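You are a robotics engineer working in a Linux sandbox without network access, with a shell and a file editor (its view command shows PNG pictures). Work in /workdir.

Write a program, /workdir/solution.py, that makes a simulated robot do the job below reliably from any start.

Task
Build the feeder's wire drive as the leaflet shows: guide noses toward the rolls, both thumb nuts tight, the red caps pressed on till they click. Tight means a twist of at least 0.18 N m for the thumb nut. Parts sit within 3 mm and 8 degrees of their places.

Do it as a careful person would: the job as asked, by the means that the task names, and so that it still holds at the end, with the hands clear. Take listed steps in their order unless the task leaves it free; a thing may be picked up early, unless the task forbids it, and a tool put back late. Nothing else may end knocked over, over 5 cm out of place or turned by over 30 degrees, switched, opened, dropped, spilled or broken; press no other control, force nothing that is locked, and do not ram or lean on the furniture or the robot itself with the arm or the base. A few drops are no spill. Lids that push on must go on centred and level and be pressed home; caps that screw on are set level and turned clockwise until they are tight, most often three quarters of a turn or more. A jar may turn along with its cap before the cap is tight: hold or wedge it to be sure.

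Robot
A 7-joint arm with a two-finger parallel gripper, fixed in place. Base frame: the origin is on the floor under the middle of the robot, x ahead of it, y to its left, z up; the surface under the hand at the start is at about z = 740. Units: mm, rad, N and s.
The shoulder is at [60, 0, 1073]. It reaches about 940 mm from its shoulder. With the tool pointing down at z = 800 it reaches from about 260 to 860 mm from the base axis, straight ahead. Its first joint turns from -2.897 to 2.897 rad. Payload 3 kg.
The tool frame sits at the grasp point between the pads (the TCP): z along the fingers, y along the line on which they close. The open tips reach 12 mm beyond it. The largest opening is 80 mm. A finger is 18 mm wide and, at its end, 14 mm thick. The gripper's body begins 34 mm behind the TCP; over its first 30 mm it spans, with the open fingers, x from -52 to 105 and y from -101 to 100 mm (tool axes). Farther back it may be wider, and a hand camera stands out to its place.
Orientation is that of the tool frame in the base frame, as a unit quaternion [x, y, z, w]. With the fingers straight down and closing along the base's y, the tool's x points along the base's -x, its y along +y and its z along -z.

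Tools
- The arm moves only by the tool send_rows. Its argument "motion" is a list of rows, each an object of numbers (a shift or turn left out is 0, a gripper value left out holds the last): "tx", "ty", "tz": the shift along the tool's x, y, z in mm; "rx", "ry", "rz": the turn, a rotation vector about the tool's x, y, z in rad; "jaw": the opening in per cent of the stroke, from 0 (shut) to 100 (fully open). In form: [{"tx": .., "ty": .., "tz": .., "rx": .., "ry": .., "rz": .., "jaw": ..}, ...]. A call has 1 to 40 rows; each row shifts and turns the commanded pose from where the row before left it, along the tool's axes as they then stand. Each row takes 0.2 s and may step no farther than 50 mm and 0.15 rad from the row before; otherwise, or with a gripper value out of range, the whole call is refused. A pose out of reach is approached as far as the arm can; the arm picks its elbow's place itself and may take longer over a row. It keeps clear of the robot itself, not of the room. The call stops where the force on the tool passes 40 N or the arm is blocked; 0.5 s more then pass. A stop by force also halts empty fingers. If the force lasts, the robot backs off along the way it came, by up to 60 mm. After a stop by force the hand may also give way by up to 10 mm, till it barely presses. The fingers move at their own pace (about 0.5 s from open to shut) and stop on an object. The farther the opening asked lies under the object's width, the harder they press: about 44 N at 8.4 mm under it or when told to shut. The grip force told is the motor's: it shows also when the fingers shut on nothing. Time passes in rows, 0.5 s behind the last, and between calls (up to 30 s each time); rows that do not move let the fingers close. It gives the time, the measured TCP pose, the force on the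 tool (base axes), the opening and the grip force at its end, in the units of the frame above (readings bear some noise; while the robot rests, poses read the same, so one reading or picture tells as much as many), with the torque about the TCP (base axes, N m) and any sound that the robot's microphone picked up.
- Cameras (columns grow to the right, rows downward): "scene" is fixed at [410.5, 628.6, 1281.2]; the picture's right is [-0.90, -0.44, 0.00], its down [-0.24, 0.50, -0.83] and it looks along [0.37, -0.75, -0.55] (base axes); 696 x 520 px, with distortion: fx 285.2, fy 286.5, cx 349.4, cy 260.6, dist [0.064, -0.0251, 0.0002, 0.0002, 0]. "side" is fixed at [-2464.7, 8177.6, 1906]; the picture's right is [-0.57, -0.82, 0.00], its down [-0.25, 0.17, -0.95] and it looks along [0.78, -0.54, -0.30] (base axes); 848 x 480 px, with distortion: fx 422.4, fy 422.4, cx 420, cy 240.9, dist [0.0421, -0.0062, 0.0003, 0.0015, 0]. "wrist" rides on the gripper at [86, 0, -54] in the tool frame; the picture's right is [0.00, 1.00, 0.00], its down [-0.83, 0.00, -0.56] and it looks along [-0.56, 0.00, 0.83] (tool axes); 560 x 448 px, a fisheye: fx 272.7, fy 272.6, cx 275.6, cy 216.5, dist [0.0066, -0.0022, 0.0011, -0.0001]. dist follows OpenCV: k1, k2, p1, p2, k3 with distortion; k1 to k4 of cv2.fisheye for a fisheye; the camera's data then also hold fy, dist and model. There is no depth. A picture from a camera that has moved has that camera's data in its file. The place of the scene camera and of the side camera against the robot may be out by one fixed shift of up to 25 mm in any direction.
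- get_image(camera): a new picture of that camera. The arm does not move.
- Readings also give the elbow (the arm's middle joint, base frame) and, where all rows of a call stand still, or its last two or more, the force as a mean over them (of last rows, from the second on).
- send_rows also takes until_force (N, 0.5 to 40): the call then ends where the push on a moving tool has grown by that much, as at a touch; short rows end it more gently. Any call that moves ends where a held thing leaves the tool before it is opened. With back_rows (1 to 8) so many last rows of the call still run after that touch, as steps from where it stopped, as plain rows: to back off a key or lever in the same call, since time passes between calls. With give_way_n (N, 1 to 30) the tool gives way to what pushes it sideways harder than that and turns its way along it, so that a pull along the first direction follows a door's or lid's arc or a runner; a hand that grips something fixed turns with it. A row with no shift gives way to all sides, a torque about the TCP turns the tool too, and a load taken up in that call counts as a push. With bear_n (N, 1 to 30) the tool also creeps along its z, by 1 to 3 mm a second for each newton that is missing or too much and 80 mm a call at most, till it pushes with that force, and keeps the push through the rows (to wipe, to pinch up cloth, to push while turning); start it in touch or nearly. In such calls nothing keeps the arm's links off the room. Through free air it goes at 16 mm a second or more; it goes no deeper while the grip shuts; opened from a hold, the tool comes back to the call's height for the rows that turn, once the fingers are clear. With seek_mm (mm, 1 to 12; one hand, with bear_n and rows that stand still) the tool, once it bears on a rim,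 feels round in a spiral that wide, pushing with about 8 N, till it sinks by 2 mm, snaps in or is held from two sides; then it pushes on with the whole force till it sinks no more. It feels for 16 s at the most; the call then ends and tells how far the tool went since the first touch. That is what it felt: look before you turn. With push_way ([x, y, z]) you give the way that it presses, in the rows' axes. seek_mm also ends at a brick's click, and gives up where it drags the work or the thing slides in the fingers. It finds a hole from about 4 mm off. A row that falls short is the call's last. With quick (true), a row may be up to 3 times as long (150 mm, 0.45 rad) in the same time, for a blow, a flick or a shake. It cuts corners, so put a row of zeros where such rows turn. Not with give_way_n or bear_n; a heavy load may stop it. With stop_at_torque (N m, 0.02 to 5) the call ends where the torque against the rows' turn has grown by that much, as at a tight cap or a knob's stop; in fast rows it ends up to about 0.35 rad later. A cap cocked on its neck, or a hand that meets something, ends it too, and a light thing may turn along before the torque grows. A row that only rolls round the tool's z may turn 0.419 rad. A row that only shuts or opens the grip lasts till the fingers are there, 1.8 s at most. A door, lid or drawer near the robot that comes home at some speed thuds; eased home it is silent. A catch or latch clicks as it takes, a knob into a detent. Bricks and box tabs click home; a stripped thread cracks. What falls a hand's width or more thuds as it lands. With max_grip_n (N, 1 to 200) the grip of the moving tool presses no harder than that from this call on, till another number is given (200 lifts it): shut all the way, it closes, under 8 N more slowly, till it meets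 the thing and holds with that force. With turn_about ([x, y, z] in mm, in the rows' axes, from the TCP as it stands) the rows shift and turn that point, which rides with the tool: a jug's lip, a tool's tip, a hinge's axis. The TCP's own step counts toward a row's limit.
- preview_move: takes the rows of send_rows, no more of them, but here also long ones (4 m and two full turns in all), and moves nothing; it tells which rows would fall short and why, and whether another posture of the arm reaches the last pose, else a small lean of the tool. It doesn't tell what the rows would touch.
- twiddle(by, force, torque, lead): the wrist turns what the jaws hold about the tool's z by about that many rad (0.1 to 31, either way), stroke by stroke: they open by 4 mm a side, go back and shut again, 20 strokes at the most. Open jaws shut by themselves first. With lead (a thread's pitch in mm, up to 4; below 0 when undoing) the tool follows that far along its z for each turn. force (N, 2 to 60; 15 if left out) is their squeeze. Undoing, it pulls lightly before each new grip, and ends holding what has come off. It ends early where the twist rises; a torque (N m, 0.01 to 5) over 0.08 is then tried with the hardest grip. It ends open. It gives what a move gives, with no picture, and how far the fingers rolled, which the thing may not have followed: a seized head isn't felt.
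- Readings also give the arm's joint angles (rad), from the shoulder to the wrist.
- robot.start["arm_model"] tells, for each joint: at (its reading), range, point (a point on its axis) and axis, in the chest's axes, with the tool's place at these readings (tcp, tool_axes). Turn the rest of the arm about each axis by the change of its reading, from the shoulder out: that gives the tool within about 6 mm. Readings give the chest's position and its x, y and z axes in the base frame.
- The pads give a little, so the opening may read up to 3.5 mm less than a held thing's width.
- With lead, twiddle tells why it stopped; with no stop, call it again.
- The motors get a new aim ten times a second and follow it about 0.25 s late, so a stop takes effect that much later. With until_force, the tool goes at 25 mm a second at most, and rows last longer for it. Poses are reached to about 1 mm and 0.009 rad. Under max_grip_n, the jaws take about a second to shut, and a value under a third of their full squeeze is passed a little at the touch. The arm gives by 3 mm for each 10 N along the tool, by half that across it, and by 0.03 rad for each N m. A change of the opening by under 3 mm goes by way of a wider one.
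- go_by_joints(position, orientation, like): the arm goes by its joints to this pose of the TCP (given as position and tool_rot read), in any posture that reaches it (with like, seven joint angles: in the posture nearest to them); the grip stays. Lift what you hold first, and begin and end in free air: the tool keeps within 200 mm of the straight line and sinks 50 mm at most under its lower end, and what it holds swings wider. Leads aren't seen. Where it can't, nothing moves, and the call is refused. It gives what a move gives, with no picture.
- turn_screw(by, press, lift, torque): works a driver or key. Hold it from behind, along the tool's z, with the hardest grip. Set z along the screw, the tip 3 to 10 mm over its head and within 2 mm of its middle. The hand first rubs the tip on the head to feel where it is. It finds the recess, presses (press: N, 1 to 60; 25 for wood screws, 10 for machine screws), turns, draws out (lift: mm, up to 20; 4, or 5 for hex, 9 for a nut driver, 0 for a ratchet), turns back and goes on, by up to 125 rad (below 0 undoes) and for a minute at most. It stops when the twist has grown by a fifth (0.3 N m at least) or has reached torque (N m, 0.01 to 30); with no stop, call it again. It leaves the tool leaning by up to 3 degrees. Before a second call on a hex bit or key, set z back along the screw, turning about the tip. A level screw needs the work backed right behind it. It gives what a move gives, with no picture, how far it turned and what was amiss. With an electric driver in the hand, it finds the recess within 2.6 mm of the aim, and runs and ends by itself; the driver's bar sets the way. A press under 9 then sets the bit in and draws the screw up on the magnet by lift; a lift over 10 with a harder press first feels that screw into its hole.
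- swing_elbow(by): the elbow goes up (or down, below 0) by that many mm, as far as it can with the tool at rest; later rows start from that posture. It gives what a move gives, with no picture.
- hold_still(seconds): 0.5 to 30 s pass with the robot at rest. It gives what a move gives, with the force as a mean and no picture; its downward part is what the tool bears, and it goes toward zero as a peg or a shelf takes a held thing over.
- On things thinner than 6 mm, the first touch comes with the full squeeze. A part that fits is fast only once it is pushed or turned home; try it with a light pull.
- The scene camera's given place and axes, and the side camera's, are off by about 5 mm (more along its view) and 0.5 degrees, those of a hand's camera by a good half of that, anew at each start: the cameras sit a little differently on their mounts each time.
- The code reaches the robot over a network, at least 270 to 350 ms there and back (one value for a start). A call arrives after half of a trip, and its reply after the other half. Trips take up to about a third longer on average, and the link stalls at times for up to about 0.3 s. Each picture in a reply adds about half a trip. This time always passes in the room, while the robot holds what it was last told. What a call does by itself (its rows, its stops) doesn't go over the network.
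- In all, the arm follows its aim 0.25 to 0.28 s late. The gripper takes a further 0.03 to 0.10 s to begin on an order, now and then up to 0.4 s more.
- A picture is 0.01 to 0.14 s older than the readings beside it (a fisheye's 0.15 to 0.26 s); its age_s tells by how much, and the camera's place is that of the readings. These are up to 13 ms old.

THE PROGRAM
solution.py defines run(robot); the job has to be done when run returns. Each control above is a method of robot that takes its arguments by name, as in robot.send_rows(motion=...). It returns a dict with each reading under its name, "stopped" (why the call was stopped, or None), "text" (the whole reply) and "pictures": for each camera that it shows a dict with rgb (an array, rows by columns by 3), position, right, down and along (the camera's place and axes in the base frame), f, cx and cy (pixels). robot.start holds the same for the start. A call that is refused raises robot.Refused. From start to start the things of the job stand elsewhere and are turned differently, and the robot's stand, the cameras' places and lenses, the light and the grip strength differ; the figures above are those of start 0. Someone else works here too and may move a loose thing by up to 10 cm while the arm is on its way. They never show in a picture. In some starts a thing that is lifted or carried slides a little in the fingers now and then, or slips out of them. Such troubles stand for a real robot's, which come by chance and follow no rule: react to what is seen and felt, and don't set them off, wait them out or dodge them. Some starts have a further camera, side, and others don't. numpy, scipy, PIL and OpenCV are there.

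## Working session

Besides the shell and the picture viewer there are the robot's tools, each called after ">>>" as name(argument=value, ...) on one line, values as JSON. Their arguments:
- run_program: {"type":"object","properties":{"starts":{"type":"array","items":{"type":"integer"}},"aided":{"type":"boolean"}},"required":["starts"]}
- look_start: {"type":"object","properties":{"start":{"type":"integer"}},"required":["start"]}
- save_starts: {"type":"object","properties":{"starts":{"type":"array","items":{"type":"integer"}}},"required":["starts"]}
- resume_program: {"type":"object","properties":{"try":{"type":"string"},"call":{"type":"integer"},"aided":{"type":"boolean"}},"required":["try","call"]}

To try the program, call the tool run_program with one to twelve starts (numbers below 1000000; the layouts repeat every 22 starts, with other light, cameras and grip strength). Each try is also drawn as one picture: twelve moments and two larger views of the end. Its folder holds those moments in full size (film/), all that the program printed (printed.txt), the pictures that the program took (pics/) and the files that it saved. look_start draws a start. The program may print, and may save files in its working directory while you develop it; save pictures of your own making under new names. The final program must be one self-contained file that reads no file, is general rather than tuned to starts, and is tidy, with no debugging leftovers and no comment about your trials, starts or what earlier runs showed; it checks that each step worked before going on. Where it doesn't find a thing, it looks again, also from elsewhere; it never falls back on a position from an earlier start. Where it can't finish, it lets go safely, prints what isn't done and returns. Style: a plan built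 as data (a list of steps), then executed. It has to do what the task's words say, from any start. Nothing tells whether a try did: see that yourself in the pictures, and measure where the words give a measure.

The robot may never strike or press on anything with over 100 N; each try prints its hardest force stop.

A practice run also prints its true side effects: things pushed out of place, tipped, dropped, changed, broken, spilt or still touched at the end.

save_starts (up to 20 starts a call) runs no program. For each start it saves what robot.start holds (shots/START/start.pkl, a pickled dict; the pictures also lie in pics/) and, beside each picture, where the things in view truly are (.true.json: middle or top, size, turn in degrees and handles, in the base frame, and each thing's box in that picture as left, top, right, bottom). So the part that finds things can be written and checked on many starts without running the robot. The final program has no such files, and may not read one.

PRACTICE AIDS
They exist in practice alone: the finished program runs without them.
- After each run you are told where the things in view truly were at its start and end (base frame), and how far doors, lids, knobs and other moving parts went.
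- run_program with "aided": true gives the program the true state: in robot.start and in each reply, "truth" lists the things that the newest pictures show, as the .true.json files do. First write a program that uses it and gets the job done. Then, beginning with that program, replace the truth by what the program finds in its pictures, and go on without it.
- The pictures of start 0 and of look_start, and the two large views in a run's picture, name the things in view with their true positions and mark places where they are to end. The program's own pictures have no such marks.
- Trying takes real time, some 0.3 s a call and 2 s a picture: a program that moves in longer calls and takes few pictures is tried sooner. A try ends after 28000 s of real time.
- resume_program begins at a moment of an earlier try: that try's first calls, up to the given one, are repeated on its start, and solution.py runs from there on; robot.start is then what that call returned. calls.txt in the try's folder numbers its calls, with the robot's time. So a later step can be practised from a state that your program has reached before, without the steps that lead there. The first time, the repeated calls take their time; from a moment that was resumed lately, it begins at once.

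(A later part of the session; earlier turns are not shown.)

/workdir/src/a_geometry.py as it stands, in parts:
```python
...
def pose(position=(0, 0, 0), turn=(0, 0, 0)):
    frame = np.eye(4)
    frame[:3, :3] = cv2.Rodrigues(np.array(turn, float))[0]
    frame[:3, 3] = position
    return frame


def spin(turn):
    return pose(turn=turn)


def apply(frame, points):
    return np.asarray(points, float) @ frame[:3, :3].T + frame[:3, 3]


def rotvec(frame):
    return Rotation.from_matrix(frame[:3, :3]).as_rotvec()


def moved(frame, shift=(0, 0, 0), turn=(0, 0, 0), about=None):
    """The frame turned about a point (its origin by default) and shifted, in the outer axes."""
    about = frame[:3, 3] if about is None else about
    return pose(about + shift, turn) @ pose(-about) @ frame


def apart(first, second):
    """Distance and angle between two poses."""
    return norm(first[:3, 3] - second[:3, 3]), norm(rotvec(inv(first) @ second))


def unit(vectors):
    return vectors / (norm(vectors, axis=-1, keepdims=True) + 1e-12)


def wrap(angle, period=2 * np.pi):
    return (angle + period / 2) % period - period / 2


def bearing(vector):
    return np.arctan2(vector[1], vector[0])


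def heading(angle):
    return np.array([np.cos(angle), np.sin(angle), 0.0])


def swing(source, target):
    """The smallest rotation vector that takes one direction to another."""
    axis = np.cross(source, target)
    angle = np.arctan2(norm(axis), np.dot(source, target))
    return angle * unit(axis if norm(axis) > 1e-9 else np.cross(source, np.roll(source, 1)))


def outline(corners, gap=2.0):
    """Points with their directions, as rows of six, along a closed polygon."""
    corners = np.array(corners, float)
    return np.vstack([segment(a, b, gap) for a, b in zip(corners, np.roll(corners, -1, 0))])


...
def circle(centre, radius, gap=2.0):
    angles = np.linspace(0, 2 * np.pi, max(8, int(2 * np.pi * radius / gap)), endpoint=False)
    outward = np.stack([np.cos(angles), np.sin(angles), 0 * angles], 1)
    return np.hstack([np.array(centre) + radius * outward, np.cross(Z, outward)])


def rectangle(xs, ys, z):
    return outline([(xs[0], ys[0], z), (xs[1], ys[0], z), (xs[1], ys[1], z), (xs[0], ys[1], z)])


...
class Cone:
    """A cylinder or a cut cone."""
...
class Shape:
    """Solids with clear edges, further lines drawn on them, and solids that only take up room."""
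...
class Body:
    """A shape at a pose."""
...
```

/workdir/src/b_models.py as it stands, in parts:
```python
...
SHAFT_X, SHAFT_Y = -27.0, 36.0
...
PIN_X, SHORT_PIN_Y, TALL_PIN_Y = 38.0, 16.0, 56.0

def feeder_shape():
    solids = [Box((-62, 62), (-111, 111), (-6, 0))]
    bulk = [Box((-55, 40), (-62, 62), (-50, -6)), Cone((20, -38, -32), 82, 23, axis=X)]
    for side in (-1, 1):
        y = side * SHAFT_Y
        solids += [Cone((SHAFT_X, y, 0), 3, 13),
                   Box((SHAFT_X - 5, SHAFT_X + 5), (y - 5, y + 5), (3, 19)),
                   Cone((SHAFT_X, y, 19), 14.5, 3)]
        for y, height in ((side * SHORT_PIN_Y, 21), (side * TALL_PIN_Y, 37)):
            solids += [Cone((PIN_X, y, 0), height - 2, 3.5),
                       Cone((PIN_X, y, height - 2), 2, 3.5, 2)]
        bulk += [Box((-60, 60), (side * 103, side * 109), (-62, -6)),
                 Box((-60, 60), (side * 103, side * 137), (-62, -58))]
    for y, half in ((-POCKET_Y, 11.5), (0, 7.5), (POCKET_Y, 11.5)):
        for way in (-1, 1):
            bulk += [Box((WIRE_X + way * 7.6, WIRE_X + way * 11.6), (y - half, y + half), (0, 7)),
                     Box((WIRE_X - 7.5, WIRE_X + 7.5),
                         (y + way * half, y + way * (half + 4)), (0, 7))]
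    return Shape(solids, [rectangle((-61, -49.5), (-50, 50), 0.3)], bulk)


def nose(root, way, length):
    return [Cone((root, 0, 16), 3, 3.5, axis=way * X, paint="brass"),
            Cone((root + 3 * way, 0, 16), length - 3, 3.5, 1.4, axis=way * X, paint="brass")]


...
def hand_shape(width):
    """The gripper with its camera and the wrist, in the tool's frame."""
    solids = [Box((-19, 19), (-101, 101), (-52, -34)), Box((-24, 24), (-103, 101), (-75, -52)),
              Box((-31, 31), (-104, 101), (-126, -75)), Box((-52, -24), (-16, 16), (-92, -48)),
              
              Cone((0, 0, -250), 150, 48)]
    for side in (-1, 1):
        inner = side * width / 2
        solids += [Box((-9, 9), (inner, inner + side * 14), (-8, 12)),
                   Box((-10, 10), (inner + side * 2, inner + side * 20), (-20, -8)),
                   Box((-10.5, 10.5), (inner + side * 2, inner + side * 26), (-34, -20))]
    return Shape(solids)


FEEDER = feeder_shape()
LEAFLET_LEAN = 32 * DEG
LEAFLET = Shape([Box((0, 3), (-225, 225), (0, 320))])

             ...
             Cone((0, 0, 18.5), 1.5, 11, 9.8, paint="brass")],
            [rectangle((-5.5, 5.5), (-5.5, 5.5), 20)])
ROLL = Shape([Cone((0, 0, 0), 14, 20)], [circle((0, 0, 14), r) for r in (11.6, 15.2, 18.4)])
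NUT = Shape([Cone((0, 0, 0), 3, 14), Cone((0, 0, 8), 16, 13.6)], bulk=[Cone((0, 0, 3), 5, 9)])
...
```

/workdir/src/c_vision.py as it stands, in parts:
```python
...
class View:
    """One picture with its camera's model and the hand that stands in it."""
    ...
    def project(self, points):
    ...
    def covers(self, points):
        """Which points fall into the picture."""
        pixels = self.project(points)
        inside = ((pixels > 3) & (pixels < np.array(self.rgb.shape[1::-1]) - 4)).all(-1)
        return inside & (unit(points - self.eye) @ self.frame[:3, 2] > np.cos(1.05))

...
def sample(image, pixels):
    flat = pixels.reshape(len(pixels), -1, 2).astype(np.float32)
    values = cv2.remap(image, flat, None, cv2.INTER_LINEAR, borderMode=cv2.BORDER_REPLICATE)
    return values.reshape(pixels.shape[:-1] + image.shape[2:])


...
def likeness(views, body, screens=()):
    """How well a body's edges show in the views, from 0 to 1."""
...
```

```bash
cd /workdir; python3 - <<'E'
s=open('src/b_models.py').read()
a=s.index('def feeder_shape'); b=s.index('    for y, half in')
s=s[:a]+'''def feeder_shape():
    solids = []
    marks = [rectangle((-62, 62), (-111, 111), 0), rectangle((-60.9, -49.5), (-50, 50), 0.3)]
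    bulk = [Box((-62, 62), (-111, 111), (-8, 0)), Box((-53, 40), (-60, 60), (-50, -8)),
            Cone((20, -40, -34), 82, 22.3, axis=X)]
    for side in (-1, 1):
        y = side * SHAFT_Y
        solids += [Cone((SHAFT_X, y, 0), 3, 13),
                   Box((SHAFT_X - 4.9, SHAFT_X + 4.9), (y - 4.9, y + 4.9), (3, 19))]
        bulk += [Cone((SHAFT_X, y, 19), 14.5, 3),
                 Box((-58, 58), (side * 100, side * 106), (-62, -8)),
                 Box((-58, 58), (side * 100, side * 132), (-62, -58))]
        bulk += [Cone((x, side * 120, -58), 5, 7) for x in (-40, 40)]
        for y, height in ((side * SHORT_PIN_Y, 21), (side * TALL_PIN_Y, 37)):
            solids += [Cone((PIN_X, y, 0), height - 2, 3.9),
                       Cone((PIN_X, y, height - 2), 2, 3.9, 2.2)]
'''+s[b:]
s=s.replace("Shape(solids, [rectangle((-61, -49.5), (-50, 50), 0.3)], bulk)","Shape(solids, marks, bulk)")
s=s.replace("3, 3.5, axis","3, 4, axis").replace("3, 3.5, 1.4, axis","3, 4, 1.6, axis")
s=s.replace("              \n              Cone((0, 0, -250)","              Cone((0, 0, -250)")
s=s.replace("32 * DEG","30 * DEG").replace("Shape([Box((0, 3), (-225, 225), (0, 320))])","Shape([], [outline([(0, -210, 6), (0, 210, 6), (0, 210, 306), (0, -210, 306)])],\n                [Box((0, 4), (-210, 210), (0, 306))])")
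s=s.replace("(-5.5, 5.5), (-5.5, 5.5)","(-5.3, 5.3), (-5.3, 5.3)").replace("(11.6, 15.2, 18.4)","(11.5, 14.9, 18)")
a=s.index('ARM = ')
s=s[:a]+'''ARM = Shape([Box((-9, 9), (-29, 29), (0, 28)), Cone((-29, 0, 9.5), 13, 15),
             Cone((-29, 0, 24), 4, 9), Box((-29, -9), (-9, 9), (24, 28)),
             Cone((-29, 0, 28), 1.2, 3.9)],
            [circle((0, side * 20, 28), 4.7) for side in (-1, 1)],
            [Box((-36, -9), (-9, 9), (0, 8.5))])

'''
open('src/b_models.py','w').write(s)
E
cat > src/e_arm.py <<'E'

# --------------------------------------------------------------------------------------- arm

DOWN = spin(np.pi * Y)
STROKE = 80.0


class Trouble(Exception):
    """A step did not go as planned."""


def downward(position, yaw, pitch=0.0):
    """A tool pose with the fingers down and the camera behind them; pitch swings them ahead."""
    return pose(position, yaw * Z) @ spin(-pitch * Y) @ DOWN


def lean_of(tool):
    return swing(-Z, tool[:3, 2])


def yaw_of(tool):
    return bearing(-(spin(-lean_of(tool)) @ tool)[:3, 0])


def between(first, second, share):
    step = inv(first) @ second
    return first @ pose(share * step[:3, 3], share * rotvec(step))


class Chain:
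    """The arm's kinematics."""

    def __init__(self, start):
        model = start["arm_model"]
        chest = pose(start["chest position"])
        self.rest, self.limits = np.array(model["at"]), np.array(model["range"])
        self.points, self.axes = apply(chest, model["point"]), unit(np.array(model["axis"]))
        turn = Rotation.from_matrix(np.array(model["tool_axes"]).T).as_rotvec()
        self.tool = chest @ pose(model["tcp"], turn)
        self.shoulder, elbow, wrist = self.points[[1, 3, 5]]
        self.span = norm(elbow - self.shoulder) + norm(wrist - elbow)
        wrist = apply(inv(self.tool), wrist)
        self.wrist_back, self.wrist_aside = -wrist[2], norm(wrist[:2])

    def forward(self, joints):
        """The tool's pose, and each joint's axis and a point on it."""
        frame, axes, points = np.eye(4), [], []
        for axis, point, angle in zip(self.axes, self.points, joints - self.rest):
            axes.append(frame[:3, :3] @ axis)
            points.append(apply(frame, point))
            joint = spin(angle * axis)
            joint[:3, 3] = point - joint[:3, :3] @ point
            frame = frame @ joint
        return frame @ self.tool, np.array(axes), np.array(points)

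    def spare_reach(self, tool):
        x, y, z = apply(inv(tool), self.shoulder)
        return self.span - np.hypot(z + self.wrist_back, np.hypot(x, y) - self.wrist_aside)

    def azimuth(self, point):
        return bearing(point - self.shoulder)

    def twist(self, tool):
        """The tool's yaw against the arm's direction, counted within the wrist's range."""
        middle = -self.limits[6].mean()
        return middle + wrap(yaw_of(tool) - self.azimuth(tool[:3, 3]) - middle)

    def posture(self, tool, spare=4.0):
        """Joint angles with the elbow up, clear of the joints' ends and of a straight wrist."""
        if self.spare_reach(tool) < spare:
            return None
        joints = np.array([self.azimuth(tool[:3, 3]), 0.6, 0, 1.7, 0, 0.9, -self.twist(tool)])
        ease = np.array([1, 1, 0.3, 1, 1, 1, 1])
        for _ in range(25):
            now, axes, points = self.forward(joints)
            error = np.r_[(tool - now)[:3, 3] / 300, rotvec(tool @ inv(now))]
            if norm(error) < 1e-3:
                room = np.minimum(joints - self.limits[:, 0], self.limits[:, 1] - joints)
                easy = room.min() > 0.08 and joints[5] > 0.2 and abs(joints[4]) < 1.4
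                return joints if easy else None
            rates = np.hstack([np.cross(axes, now[:3, 3] - points) / 300, axes]).T * ease
            step = ease * (rates.T @ np.linalg.solve(rates @ rates.T + 1e-4 * np.eye(6), error))
            joints = joints + step / max(1, abs(step).max() / 0.4)
        return None


class Arm:
    """Moves the tool through poses and keeps track of what was commanded and read."""

    def __init__(self, robot):
        self.robot, self.chain = robot, Chain(robot.start)
        self.jaw = STROKE
        self.read(robot.start)

    def read(self, reply, aim=None):
        """Takes in a reply. The commanded pose is the `aim` if that was reached, eased toward
        the readings, and the measured pose otherwise."""
        self.text, self.stopped = reply["text"], reply["stopped"]
        self.tool = pose(reply["position"], Rotation.from_quat(reply["tool_rot"]).as_rotvec())
        self.width, self.joints = reply["gripper_width"], np.array(reply["joint angles"])
        self.force = np.array(reply.get("mean force", reply["force"]), float)
        self.torque = np.array(reply["wrist_torque"], float)
        self.arrived = (aim is not None and not self.stopped and "out of reach" not in self.text
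                        and np.all(np.array(apart(aim, self.tool)) < (4, 0.03)))
        self.aim = between(aim, self.tool, 0.3) if self.arrived else self.tool

    def rows(self, poses, step, turn):
        rows, last = [], self.aim
        for target in poses:
            distance, angle = apart(last, target)
            count, first = int(max(distance / step, angle / turn)) + 1, last
            for index in range(count):
                here = between(first, target, (index + 1) / count)
                change = inv(last) @ here
                values = np.r_[change[:3, 3], rotvec(change)].tolist()
                rows.append((dict(zip(("tx", "ty", "tz", "rx", "ry", "rz"), values)), here))
                last = here
        return rows

    def send(self, poses, jaw=None, step=40, turn=0.14, **options):
        """Goes through the poses; tells whether the last was reached."""
        rows = self.rows(poses, step, turn)
        if jaw is not None:
            self.jaw = float(np.clip(jaw, 0, STROKE))
            rows[0][0]["jaw"] = 100 * self.jaw / STROKE
        for first in range(0, len(rows), 40):
            motion, aims = zip(*rows[first:first + 40])
            self.read(self.robot.send_rows(motion=list(motion), **options), aims[-1])
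            if not self.arrived:
                break
        return self.arrived

    def move(self, poses, **options):
        if not self.send(poses, **options):
            raise Trouble(f"the hand did not arrive ({self.stopped or 'it fell short'})")

    def rest(self, rows=2, **options):
        self.send([self.aim] * rows, **options)

    def route(self, start, end, height):
        """Poses from one to the other: up to a height, round the shoulder, and down again."""
        chain = self.chain

        def polar(tool):
            point = tool[:3, 3]
            return np.r_[norm((point - chain.shoulder)[:2]), chain.azimuth(point),
                         max(point[2], height), chain.twist(tool), lean_of(tool)]

        poses = []
        first, last = polar(start), polar(end)
        count = int((abs(last - first) / (30, 0.04, 30, 0.1, 0.1, 0.1, 0.1)).max()) + 2
        for radius, azimuth, z, twist, *lean in np.linspace(first, last, count):
            point = chain.shoulder * (1, 1, 0) + radius * heading(azimuth) + z * Z
            tool = moved(downward(point, azimuth + twist), turn=lean)
            poses.append(moved(tool, min(0, chain.spare_reach(tool) - 4) * heading(azimuth)))
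        return poses + [end]

    def straighten(self):
        """Brings the elbow back up where it has drifted. The tool must be in free air."""
        joints, aim = self.chain.posture(self.aim), self.aim
        if joints is None or abs(joints - self.joints).max() < 0.3:
            return
        try:
            self.read(self.robot.go_by_joints(
                position=aim[:3, 3].tolist(), like=joints.tolist(),
                orientation=Rotation.from_matrix(aim[:3, :3]).as_quat().tolist()), aim)
        except self.robot.Refused:
            pass

E
cat > build.sh <<'E'
#!/bin/bash
# usage: build.sh [extra files appended]
cd /workdir; cat src/[a-y]_*.py "$@" > solution.py; python3 -m py_compile solution.py
E
chmod +x build.sh
cat > tmp/probe.py <<'E'
def run(robot):
    np.set_printoptions(suppress=True,precision=1)
    a=Arm(robot); F=np.array([697.1,0,802]); first=True
    # left end of the plate, free of parts at x<-10 ; front edge
    for name,yaw,jaw,pts in (('back',0,70,[(-62-d,0) for d in (12,16,18,20,22,24,27,32,45,54)]),('cam',180,70,[(-62-d,0) for d in (16,20,24,28,40,60,75,90,100,108)]),('backend',0,70,[(-62-d,-150) for d in (17,20,23,26)][:0]),):
        a.move(a.route(a.aim,downward(F+[*pts[0],60],yaw*DEG),900),jaw=jaw); a.straighten()
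        for x,y in pts:
            a.move([downward(F+[x,y,0],yaw*DEG)])
            a.send([downward(F+[x,y,-48],yaw*DEG)],step=2,until_force=3)
            if first: print(a.text); first=False
            print(name,x,y,'edge at tool',apply(inv(a.tool),F+[-62,0,0]),a.force,a.arrived)
            a.move([downward(F+[x,y,0],yaw*DEG)])
    a.move(a.route(a.aim,downward(F+[-30,170,40],0),900),jaw=40)
    for d in (6,12,15,17,20,23,26,29):
        a.move([downward(F+[-30,111+20+d,20],0)])
        a.send([downward(F+[-30,111+20+d,-40],0)],step=2,until_force=3)
        print('finger',d,apply(inv(a.tool),F+[-30,111,0]),a.width,a.force,a.arrived)
        a.move([downward(F+[-30,111+20+d,20],0)],jaw=40)
E
./build.sh tmp/probe.py
```

```text
(no output)
```

>>> run_program(starts=[0])

```text
start 0: the program crashed; ended at 170 s after 62 calls; force stops 0; side effects: none; picture: runs/008_start0/film.png
truly, at the start (base frame, mm): roll hub middle [653.0, 278.0, 750.0], turned 0.0 degrees; drive roll middle [597.0, 0.0, 747.0], turned -134.0 degrees; end guide middle [593.0, -157.0, 753.0], turned 167.0 degrees; pressure arm middle [537.0, -305.0, 754.0], turned 76.0 degrees; roll hub middle [724.0, 151.0, 750.0], turned -52.0 degrees; drive roll middle [546.0, 372.0, 747.0], turned 148.0 degrees; end guide middle [838.0, -70.0, 753.0], turned 24.0 degrees; pressure arm middle [575.0, -417.0, 754.0], turned 48.0 degrees; twin guide middle [408.0, -115.0, 753.0], turned 46.0 degrees; thumb nut middle [794.0, 217.0, 752.0], turned -159.0 degrees; keeper cap middle [821.0, -3.0, 749.0], turned 179.0 degrees; thumb nut middle [581.0, 127.0, 752.0], turned -138.0 degrees; keeper cap middle [517.0, -44.0, 749.0], turned 139.0 degrees
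truly, at the end (base frame, mm): roll hub middle [653.0, 278.0, 750.0], turned 0.0 degrees; drive roll middle [597.0, 0.0, 747.0], turned -134.0 degrees; end guide middle [593.0, -157.0, 753.0], turned 167.0 degrees; pressure arm middle [537.0, -305.0, 754.0], turned 76.0 degrees; roll hub middle [724.0, 151.0, 750.0], turned -52.0 degrees; drive roll middle [546.0, 372.0, 747.0], turned 148.0 degrees; end guide middle [838.0, -70.0, 753.0], turned 24.0 degrees; twin guide middle [408.0, -115.0, 753.0], turned 46.0 degrees; thumb nut middle [794.0, 217.0, 752.0], turned -159.0 degrees; keeper cap middle [821.0, -3.0, 749.0], turned 179.0 degrees; thumb nut middle [581.0, 127.0, 752.0], turned -138.0 degrees; keeper cap middle [517.0, -45.0, 749.0], turned 139.0 degrees
time: 10.3
position: [623.1, 0.8, 768.0]
tool_rot: [0.0, 1.0, -0.001, 0.001]
force: [0.9, 0.3, 0.2]
wrist_torque: [-0.02, -0.01, -0.01]
gripper_width: 69.9
finger_force: 0.0
joint angles: [0.126, 0.586, -0.112, 2.136, 0.145, 0.424, -0.099]
elbow: [300.9, 23.3, 1290.7]
joints allow a turn about the tool's z of: [2.793, -4.363]
chest position: [0.0, 0.1, 1073.0]
chest axes: [[1.0, 0.0, 0.0], [0.0, 1.0, 0.0], [0.0, 0.0, 1.0]]
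stopped in row 20: the force on the tool changed by as much as was asked; the commanded pose now lies on the row's line, as far along as the tool got
back -74 0 edge at tool [-12.1  -0.9 -34. ] [0.9 0.3 0.2] False
back -78 0 edge at tool [-15.6  -0.4 -34.4] [ 0.1 -0.3  0.1] False
back -80 0 edge at tool [-18.1   0.9 -36.9] [-1.1 -0.3  0.6] False
back -82 0 edge at tool [-20.4   0.8 -44.8] [ 0.8 -0.8 -0.5] False
back -84 0 edge at tool [-21.7  -0.6 -44.9] [-0.2 -0.2 -0.1] False
back -86 0 edge at tool [-23.7   0.4 -44.8] [-0.9  0.3  0.7] False
back -89 0 edge at tool [-26.8   0.1 -44.9] [0.2 0.1 1. ] False
back -94 0 edge at tool [-31.4   0.6 -44.4] [-0.2  1.2  0.3] False
back -107 0 edge at tool [-44.5  -1.2 -44.8] [-0.5  0.8  0.7] False
back -116 0 edge at tool [-53.7   0.4 -48.2] [ 0.2 -0.7  0.2] True
cam -78 0 edge at tool [ 15.2  -1.  -34.5] [-7.1 -0.9 10.7] False
cam -82 0 edge at tool [ 20.1   0.2 -47.3] [ 0.8 -0.1  0.4] True
cam -86 0 edge at tool [ 23.3   0.6 -45.7] [ 0.  -0.4  0. ] False
cam -90 0 edge at tool [ 28.1  -0.4 -42.9] [1.1 0.3 0.8] False
cam -102 0 edge at tool [ 40.3   0.4 -41.4] [0.3 0.1 0.1] False
cam -122 0 edge at tool [ 59.2  -1.2 -48.2] [-0.3  0.5 -0.3] True
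cam -137 0 edge at tool [ 74.5  -2.  -48.2] [-0.5  0.1 -0.8] True
cam -152 0 edge at tool [ 90.    0.2 -48.8] [0.  0.3 0.4] True
cam -162 0 edge at tool [ 99.9   0.1 -47.1] [ 0.9 -0.6 -0.1] True
cam -170 0 edge at tool [107.3   0.4 -31.9] [ 0.3 -0.7  0. ] False
Traceback (most recent call last):
  File "solution.py", line 607, in run
    a.move(a.route(a.aim,downward(F+[*pts[0],60],yaw*DEG),900),jaw=jaw); a.straighten()
                                      ~~~^^^
IndexError: list index out of range
```

```bash
cd /workdir; python3 - <<'E'
s=open('src/b_models.py').read()
a=s.index('    solids = [Box((-19, 19)'); b=s.index('    for side in (-1, 1):\n        inner')
s=s[:a]+'''    solids = [Box((-17.5, 17.5), (-101, 101), (-38, -34)),
              Box((-19.7, 19.7), (-101, 101), (-50, -37)),
              Box((-25, 25), (-103, 101), (-75, -50)), Box((-31, 31), (-104, 101), (-126, -75)),
              Box((-52, -19), (-18, 18), (-92, -44.5)), Box((24, 80), (-7, 7), (-100, -62)),
              Box((88, 100), (-13, 13), (-57, -48)), Box((76, 110), (-13, 13), (-84, -56)),
              Cone((0, 0, -250), 150, 48)]
'''+s[b:]
open('src/b_models.py','w').write(s)
E
cat > src/d_finding.py <<'E'

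# ------------------------------------------------------------------------------ finding things

def ground_grid(centre, half, cell):
    steps = np.arange(-half, half + cell / 2, cell)
    xs, ys = np.meshgrid(steps, steps)
    return centre + np.dstack([xs, ys, 0 * xs])


def spot_feeder(view, centre, half):
    """Looks for the grey plate with its white label. Gives a score (over 1 is clear) and a pose."""
    grid = ground_grid(centre, half, 4.0)
    colour = sample(view.rgb, view.project(grid)) * view.covers(grid)[..., None]
    red, blue, light = colour[..., 0], colour[..., 2], colour.mean(-1)
    grey = ((blue > 0.86 * red) & (blue < 1.5 * red) & (light > 25)).astype(np.float32)
    patch, found = ground_grid(np.zeros(3), 176, 4.0), []

    def contrast(image, inner, outer):
        return cv2.filter2D(image, -1, inner / inner.sum() - outer / outer.sum())

    for yaw in np.arange(-180, 180, 4) * DEG:
        x, y = patch @ heading(yaw), abs(patch @ heading(yaw + np.pi / 2))
        beyond, off_label = np.maximum(abs(x) - 62, y - 111), np.maximum(abs(x + 55) - 6, y - 50)
        plate = contrast(grey, beyond < -2, (beyond > 4) & (beyond < 24))
        label = contrast(np.log(light + 10), off_label < 0,
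                         (off_label > 4) & (x < -35) & (beyond < -1))
        score = plate + 0.6 * np.clip(label, -0.5, 0.5)
        best = np.unravel_index(score.argmax(), score.shape)
        found.append((score[best], pose(grid[best], yaw * Z)))
    return max(found, key=lambda entry: entry[0])

E
cat > src/f_eye.py <<'E'

class Eye:
    """The wrist camera, with its true place on the hand."""

    def __init__(self, arm):
        self.arm = arm
        self.mount = inv(arm.tool) @ View(arm.robot.start["pictures"]["wrist"]).told
        self.offset, self.correction = np.zeros(3), np.eye(4)

    def look(self):
        picture = self.arm.robot.get_image(camera="wrist")["pictures"]["wrist"]
        return self.corrected(View(picture, self.arm.tool, self.arm.width))

    def corrected(self, view):
        view.frame = pose(-self.offset) @ view.told @ self.correction
        return view

    def tool_in(self, view):
        """The tool's pose in a view; the picture's data tell it more finely than the readings."""
        return view.frame @ inv(self.mount @ self.correction)

    def facing(self, target, yaw, pitch, distance, lead=20 * DEG):
        """The tool pose that shows the target at a distance and at an angle off the tool's z."""
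        sight = distance * np.array([-np.sin(lead), 0, np.cos(lead)])
        return downward(target, yaw, pitch) @ pose(-self.mount[:3, 3] - sight)

    def calibrate(self, views, feeder):
        """Fits the camera's place on the hand and the feeder's pose to views from all round."""
        turns = Rotation.from_matrix([(inv(view.tool) @ view.told)[:3, :3] for view in views])
        lever = np.linalg.lstsq(
            np.vstack([np.c_[view.tool[:3, :3], X, Y] for view in views]),
            np.concatenate([(view.told - view.tool)[:3, 3] for view in views]), rcond=None)[0]
        self.mount, self.offset = pose(lever[:3], turns.mean().as_rotvec()), np.r_[lever[3:], 0]

        def place(values):
            self.correction = pose(values[4:7], values[7:])
            for view in views:
                self.corrected(view)
            return moved(feeder.frame, values[:3], values[3] * Z)

        return fit(views, feeder, place, [10, 10, 10, 0.1] + [2] * 3 + [0.004] * 3,
                   reaches=(8, 5, 3, 2, 1.5, 1.5))

E
cat > tmp/survey.py <<'E'
import pickle
def run(robot):
    np.set_printoptions(suppress=True,precision=2)
    a=Arm(robot); eye=Eye(a); log=[]; truth={}
    def look(tag):
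        r=robot.get_image(camera='wrist'); p=r['pictures']['wrist']; log.append((tag,p,a.tool,a.width,r['truth']))
        return eye.corrected(View(p,a.tool,a.width))
    def go(t,h=900): a.move(a.route(a.aim,t,h)); a.straighten()
    s,F=max([spot_feeder(View(robot.start['pictures'][c]),802*Z,1000) for c in ('scene','wrist')],key=lambda e:e[0])
    az=a.chain.azimuth(F[:3,3])
    go(eye.facing(F[:3,3],az,0,300)); v=look('first')
    s2,F=spot_feeder(v,F[:3,3],240)
    f=fit([v],Body(FEEDER,F),lambda x:moved(F,x[:3],x[3]*Z),[10,10,10,.1],reaches=(10,6,4,2)); views=[v]
    for yaw,pitch,d,lead in ((0,15,170,25),(-85,-15,190,15),(-40,0,150,35),(40,0,150,35),(85,-15,190,15),(175,0,200,35)):
        go(eye.facing(f.frame[:3,3],az+yaw*DEG,pitch*DEG,d,lead*DEG),880); views.append(look('cal'))
    f=eye.calibrate(views,f)
    print('%.2f %.2f'%(s,s2),f.frame[:3,3],'%.2f'%(bearing(f.frame[:3,0])/DEG),'%.2f'%likeness(views,f),eye.mount[:3,3],eye.offset[:2],eye.correction[:3,3],rotvec(eye.correction)*1000)
    for da,r,pitch in ((30,540,-15),(28,760,-5),(0,760,-5),(-28,760,-5),(-30,540,-15),(0,540,-15)):
        go(downward(a.chain.shoulder*[1,1,0]+r*heading(az+da*DEG)+1000*Z,az+da*DEG,pitch*DEG)); look('survey')
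    pickle.dump((log,f.frame,eye.mount,eye.offset,eye.correction,{k:v for k,v in robot.start.items() if k!='pictures'}),open('log.pkl','wb'))
E
./build.sh tmp/survey.py
```

```text
(no output)
```

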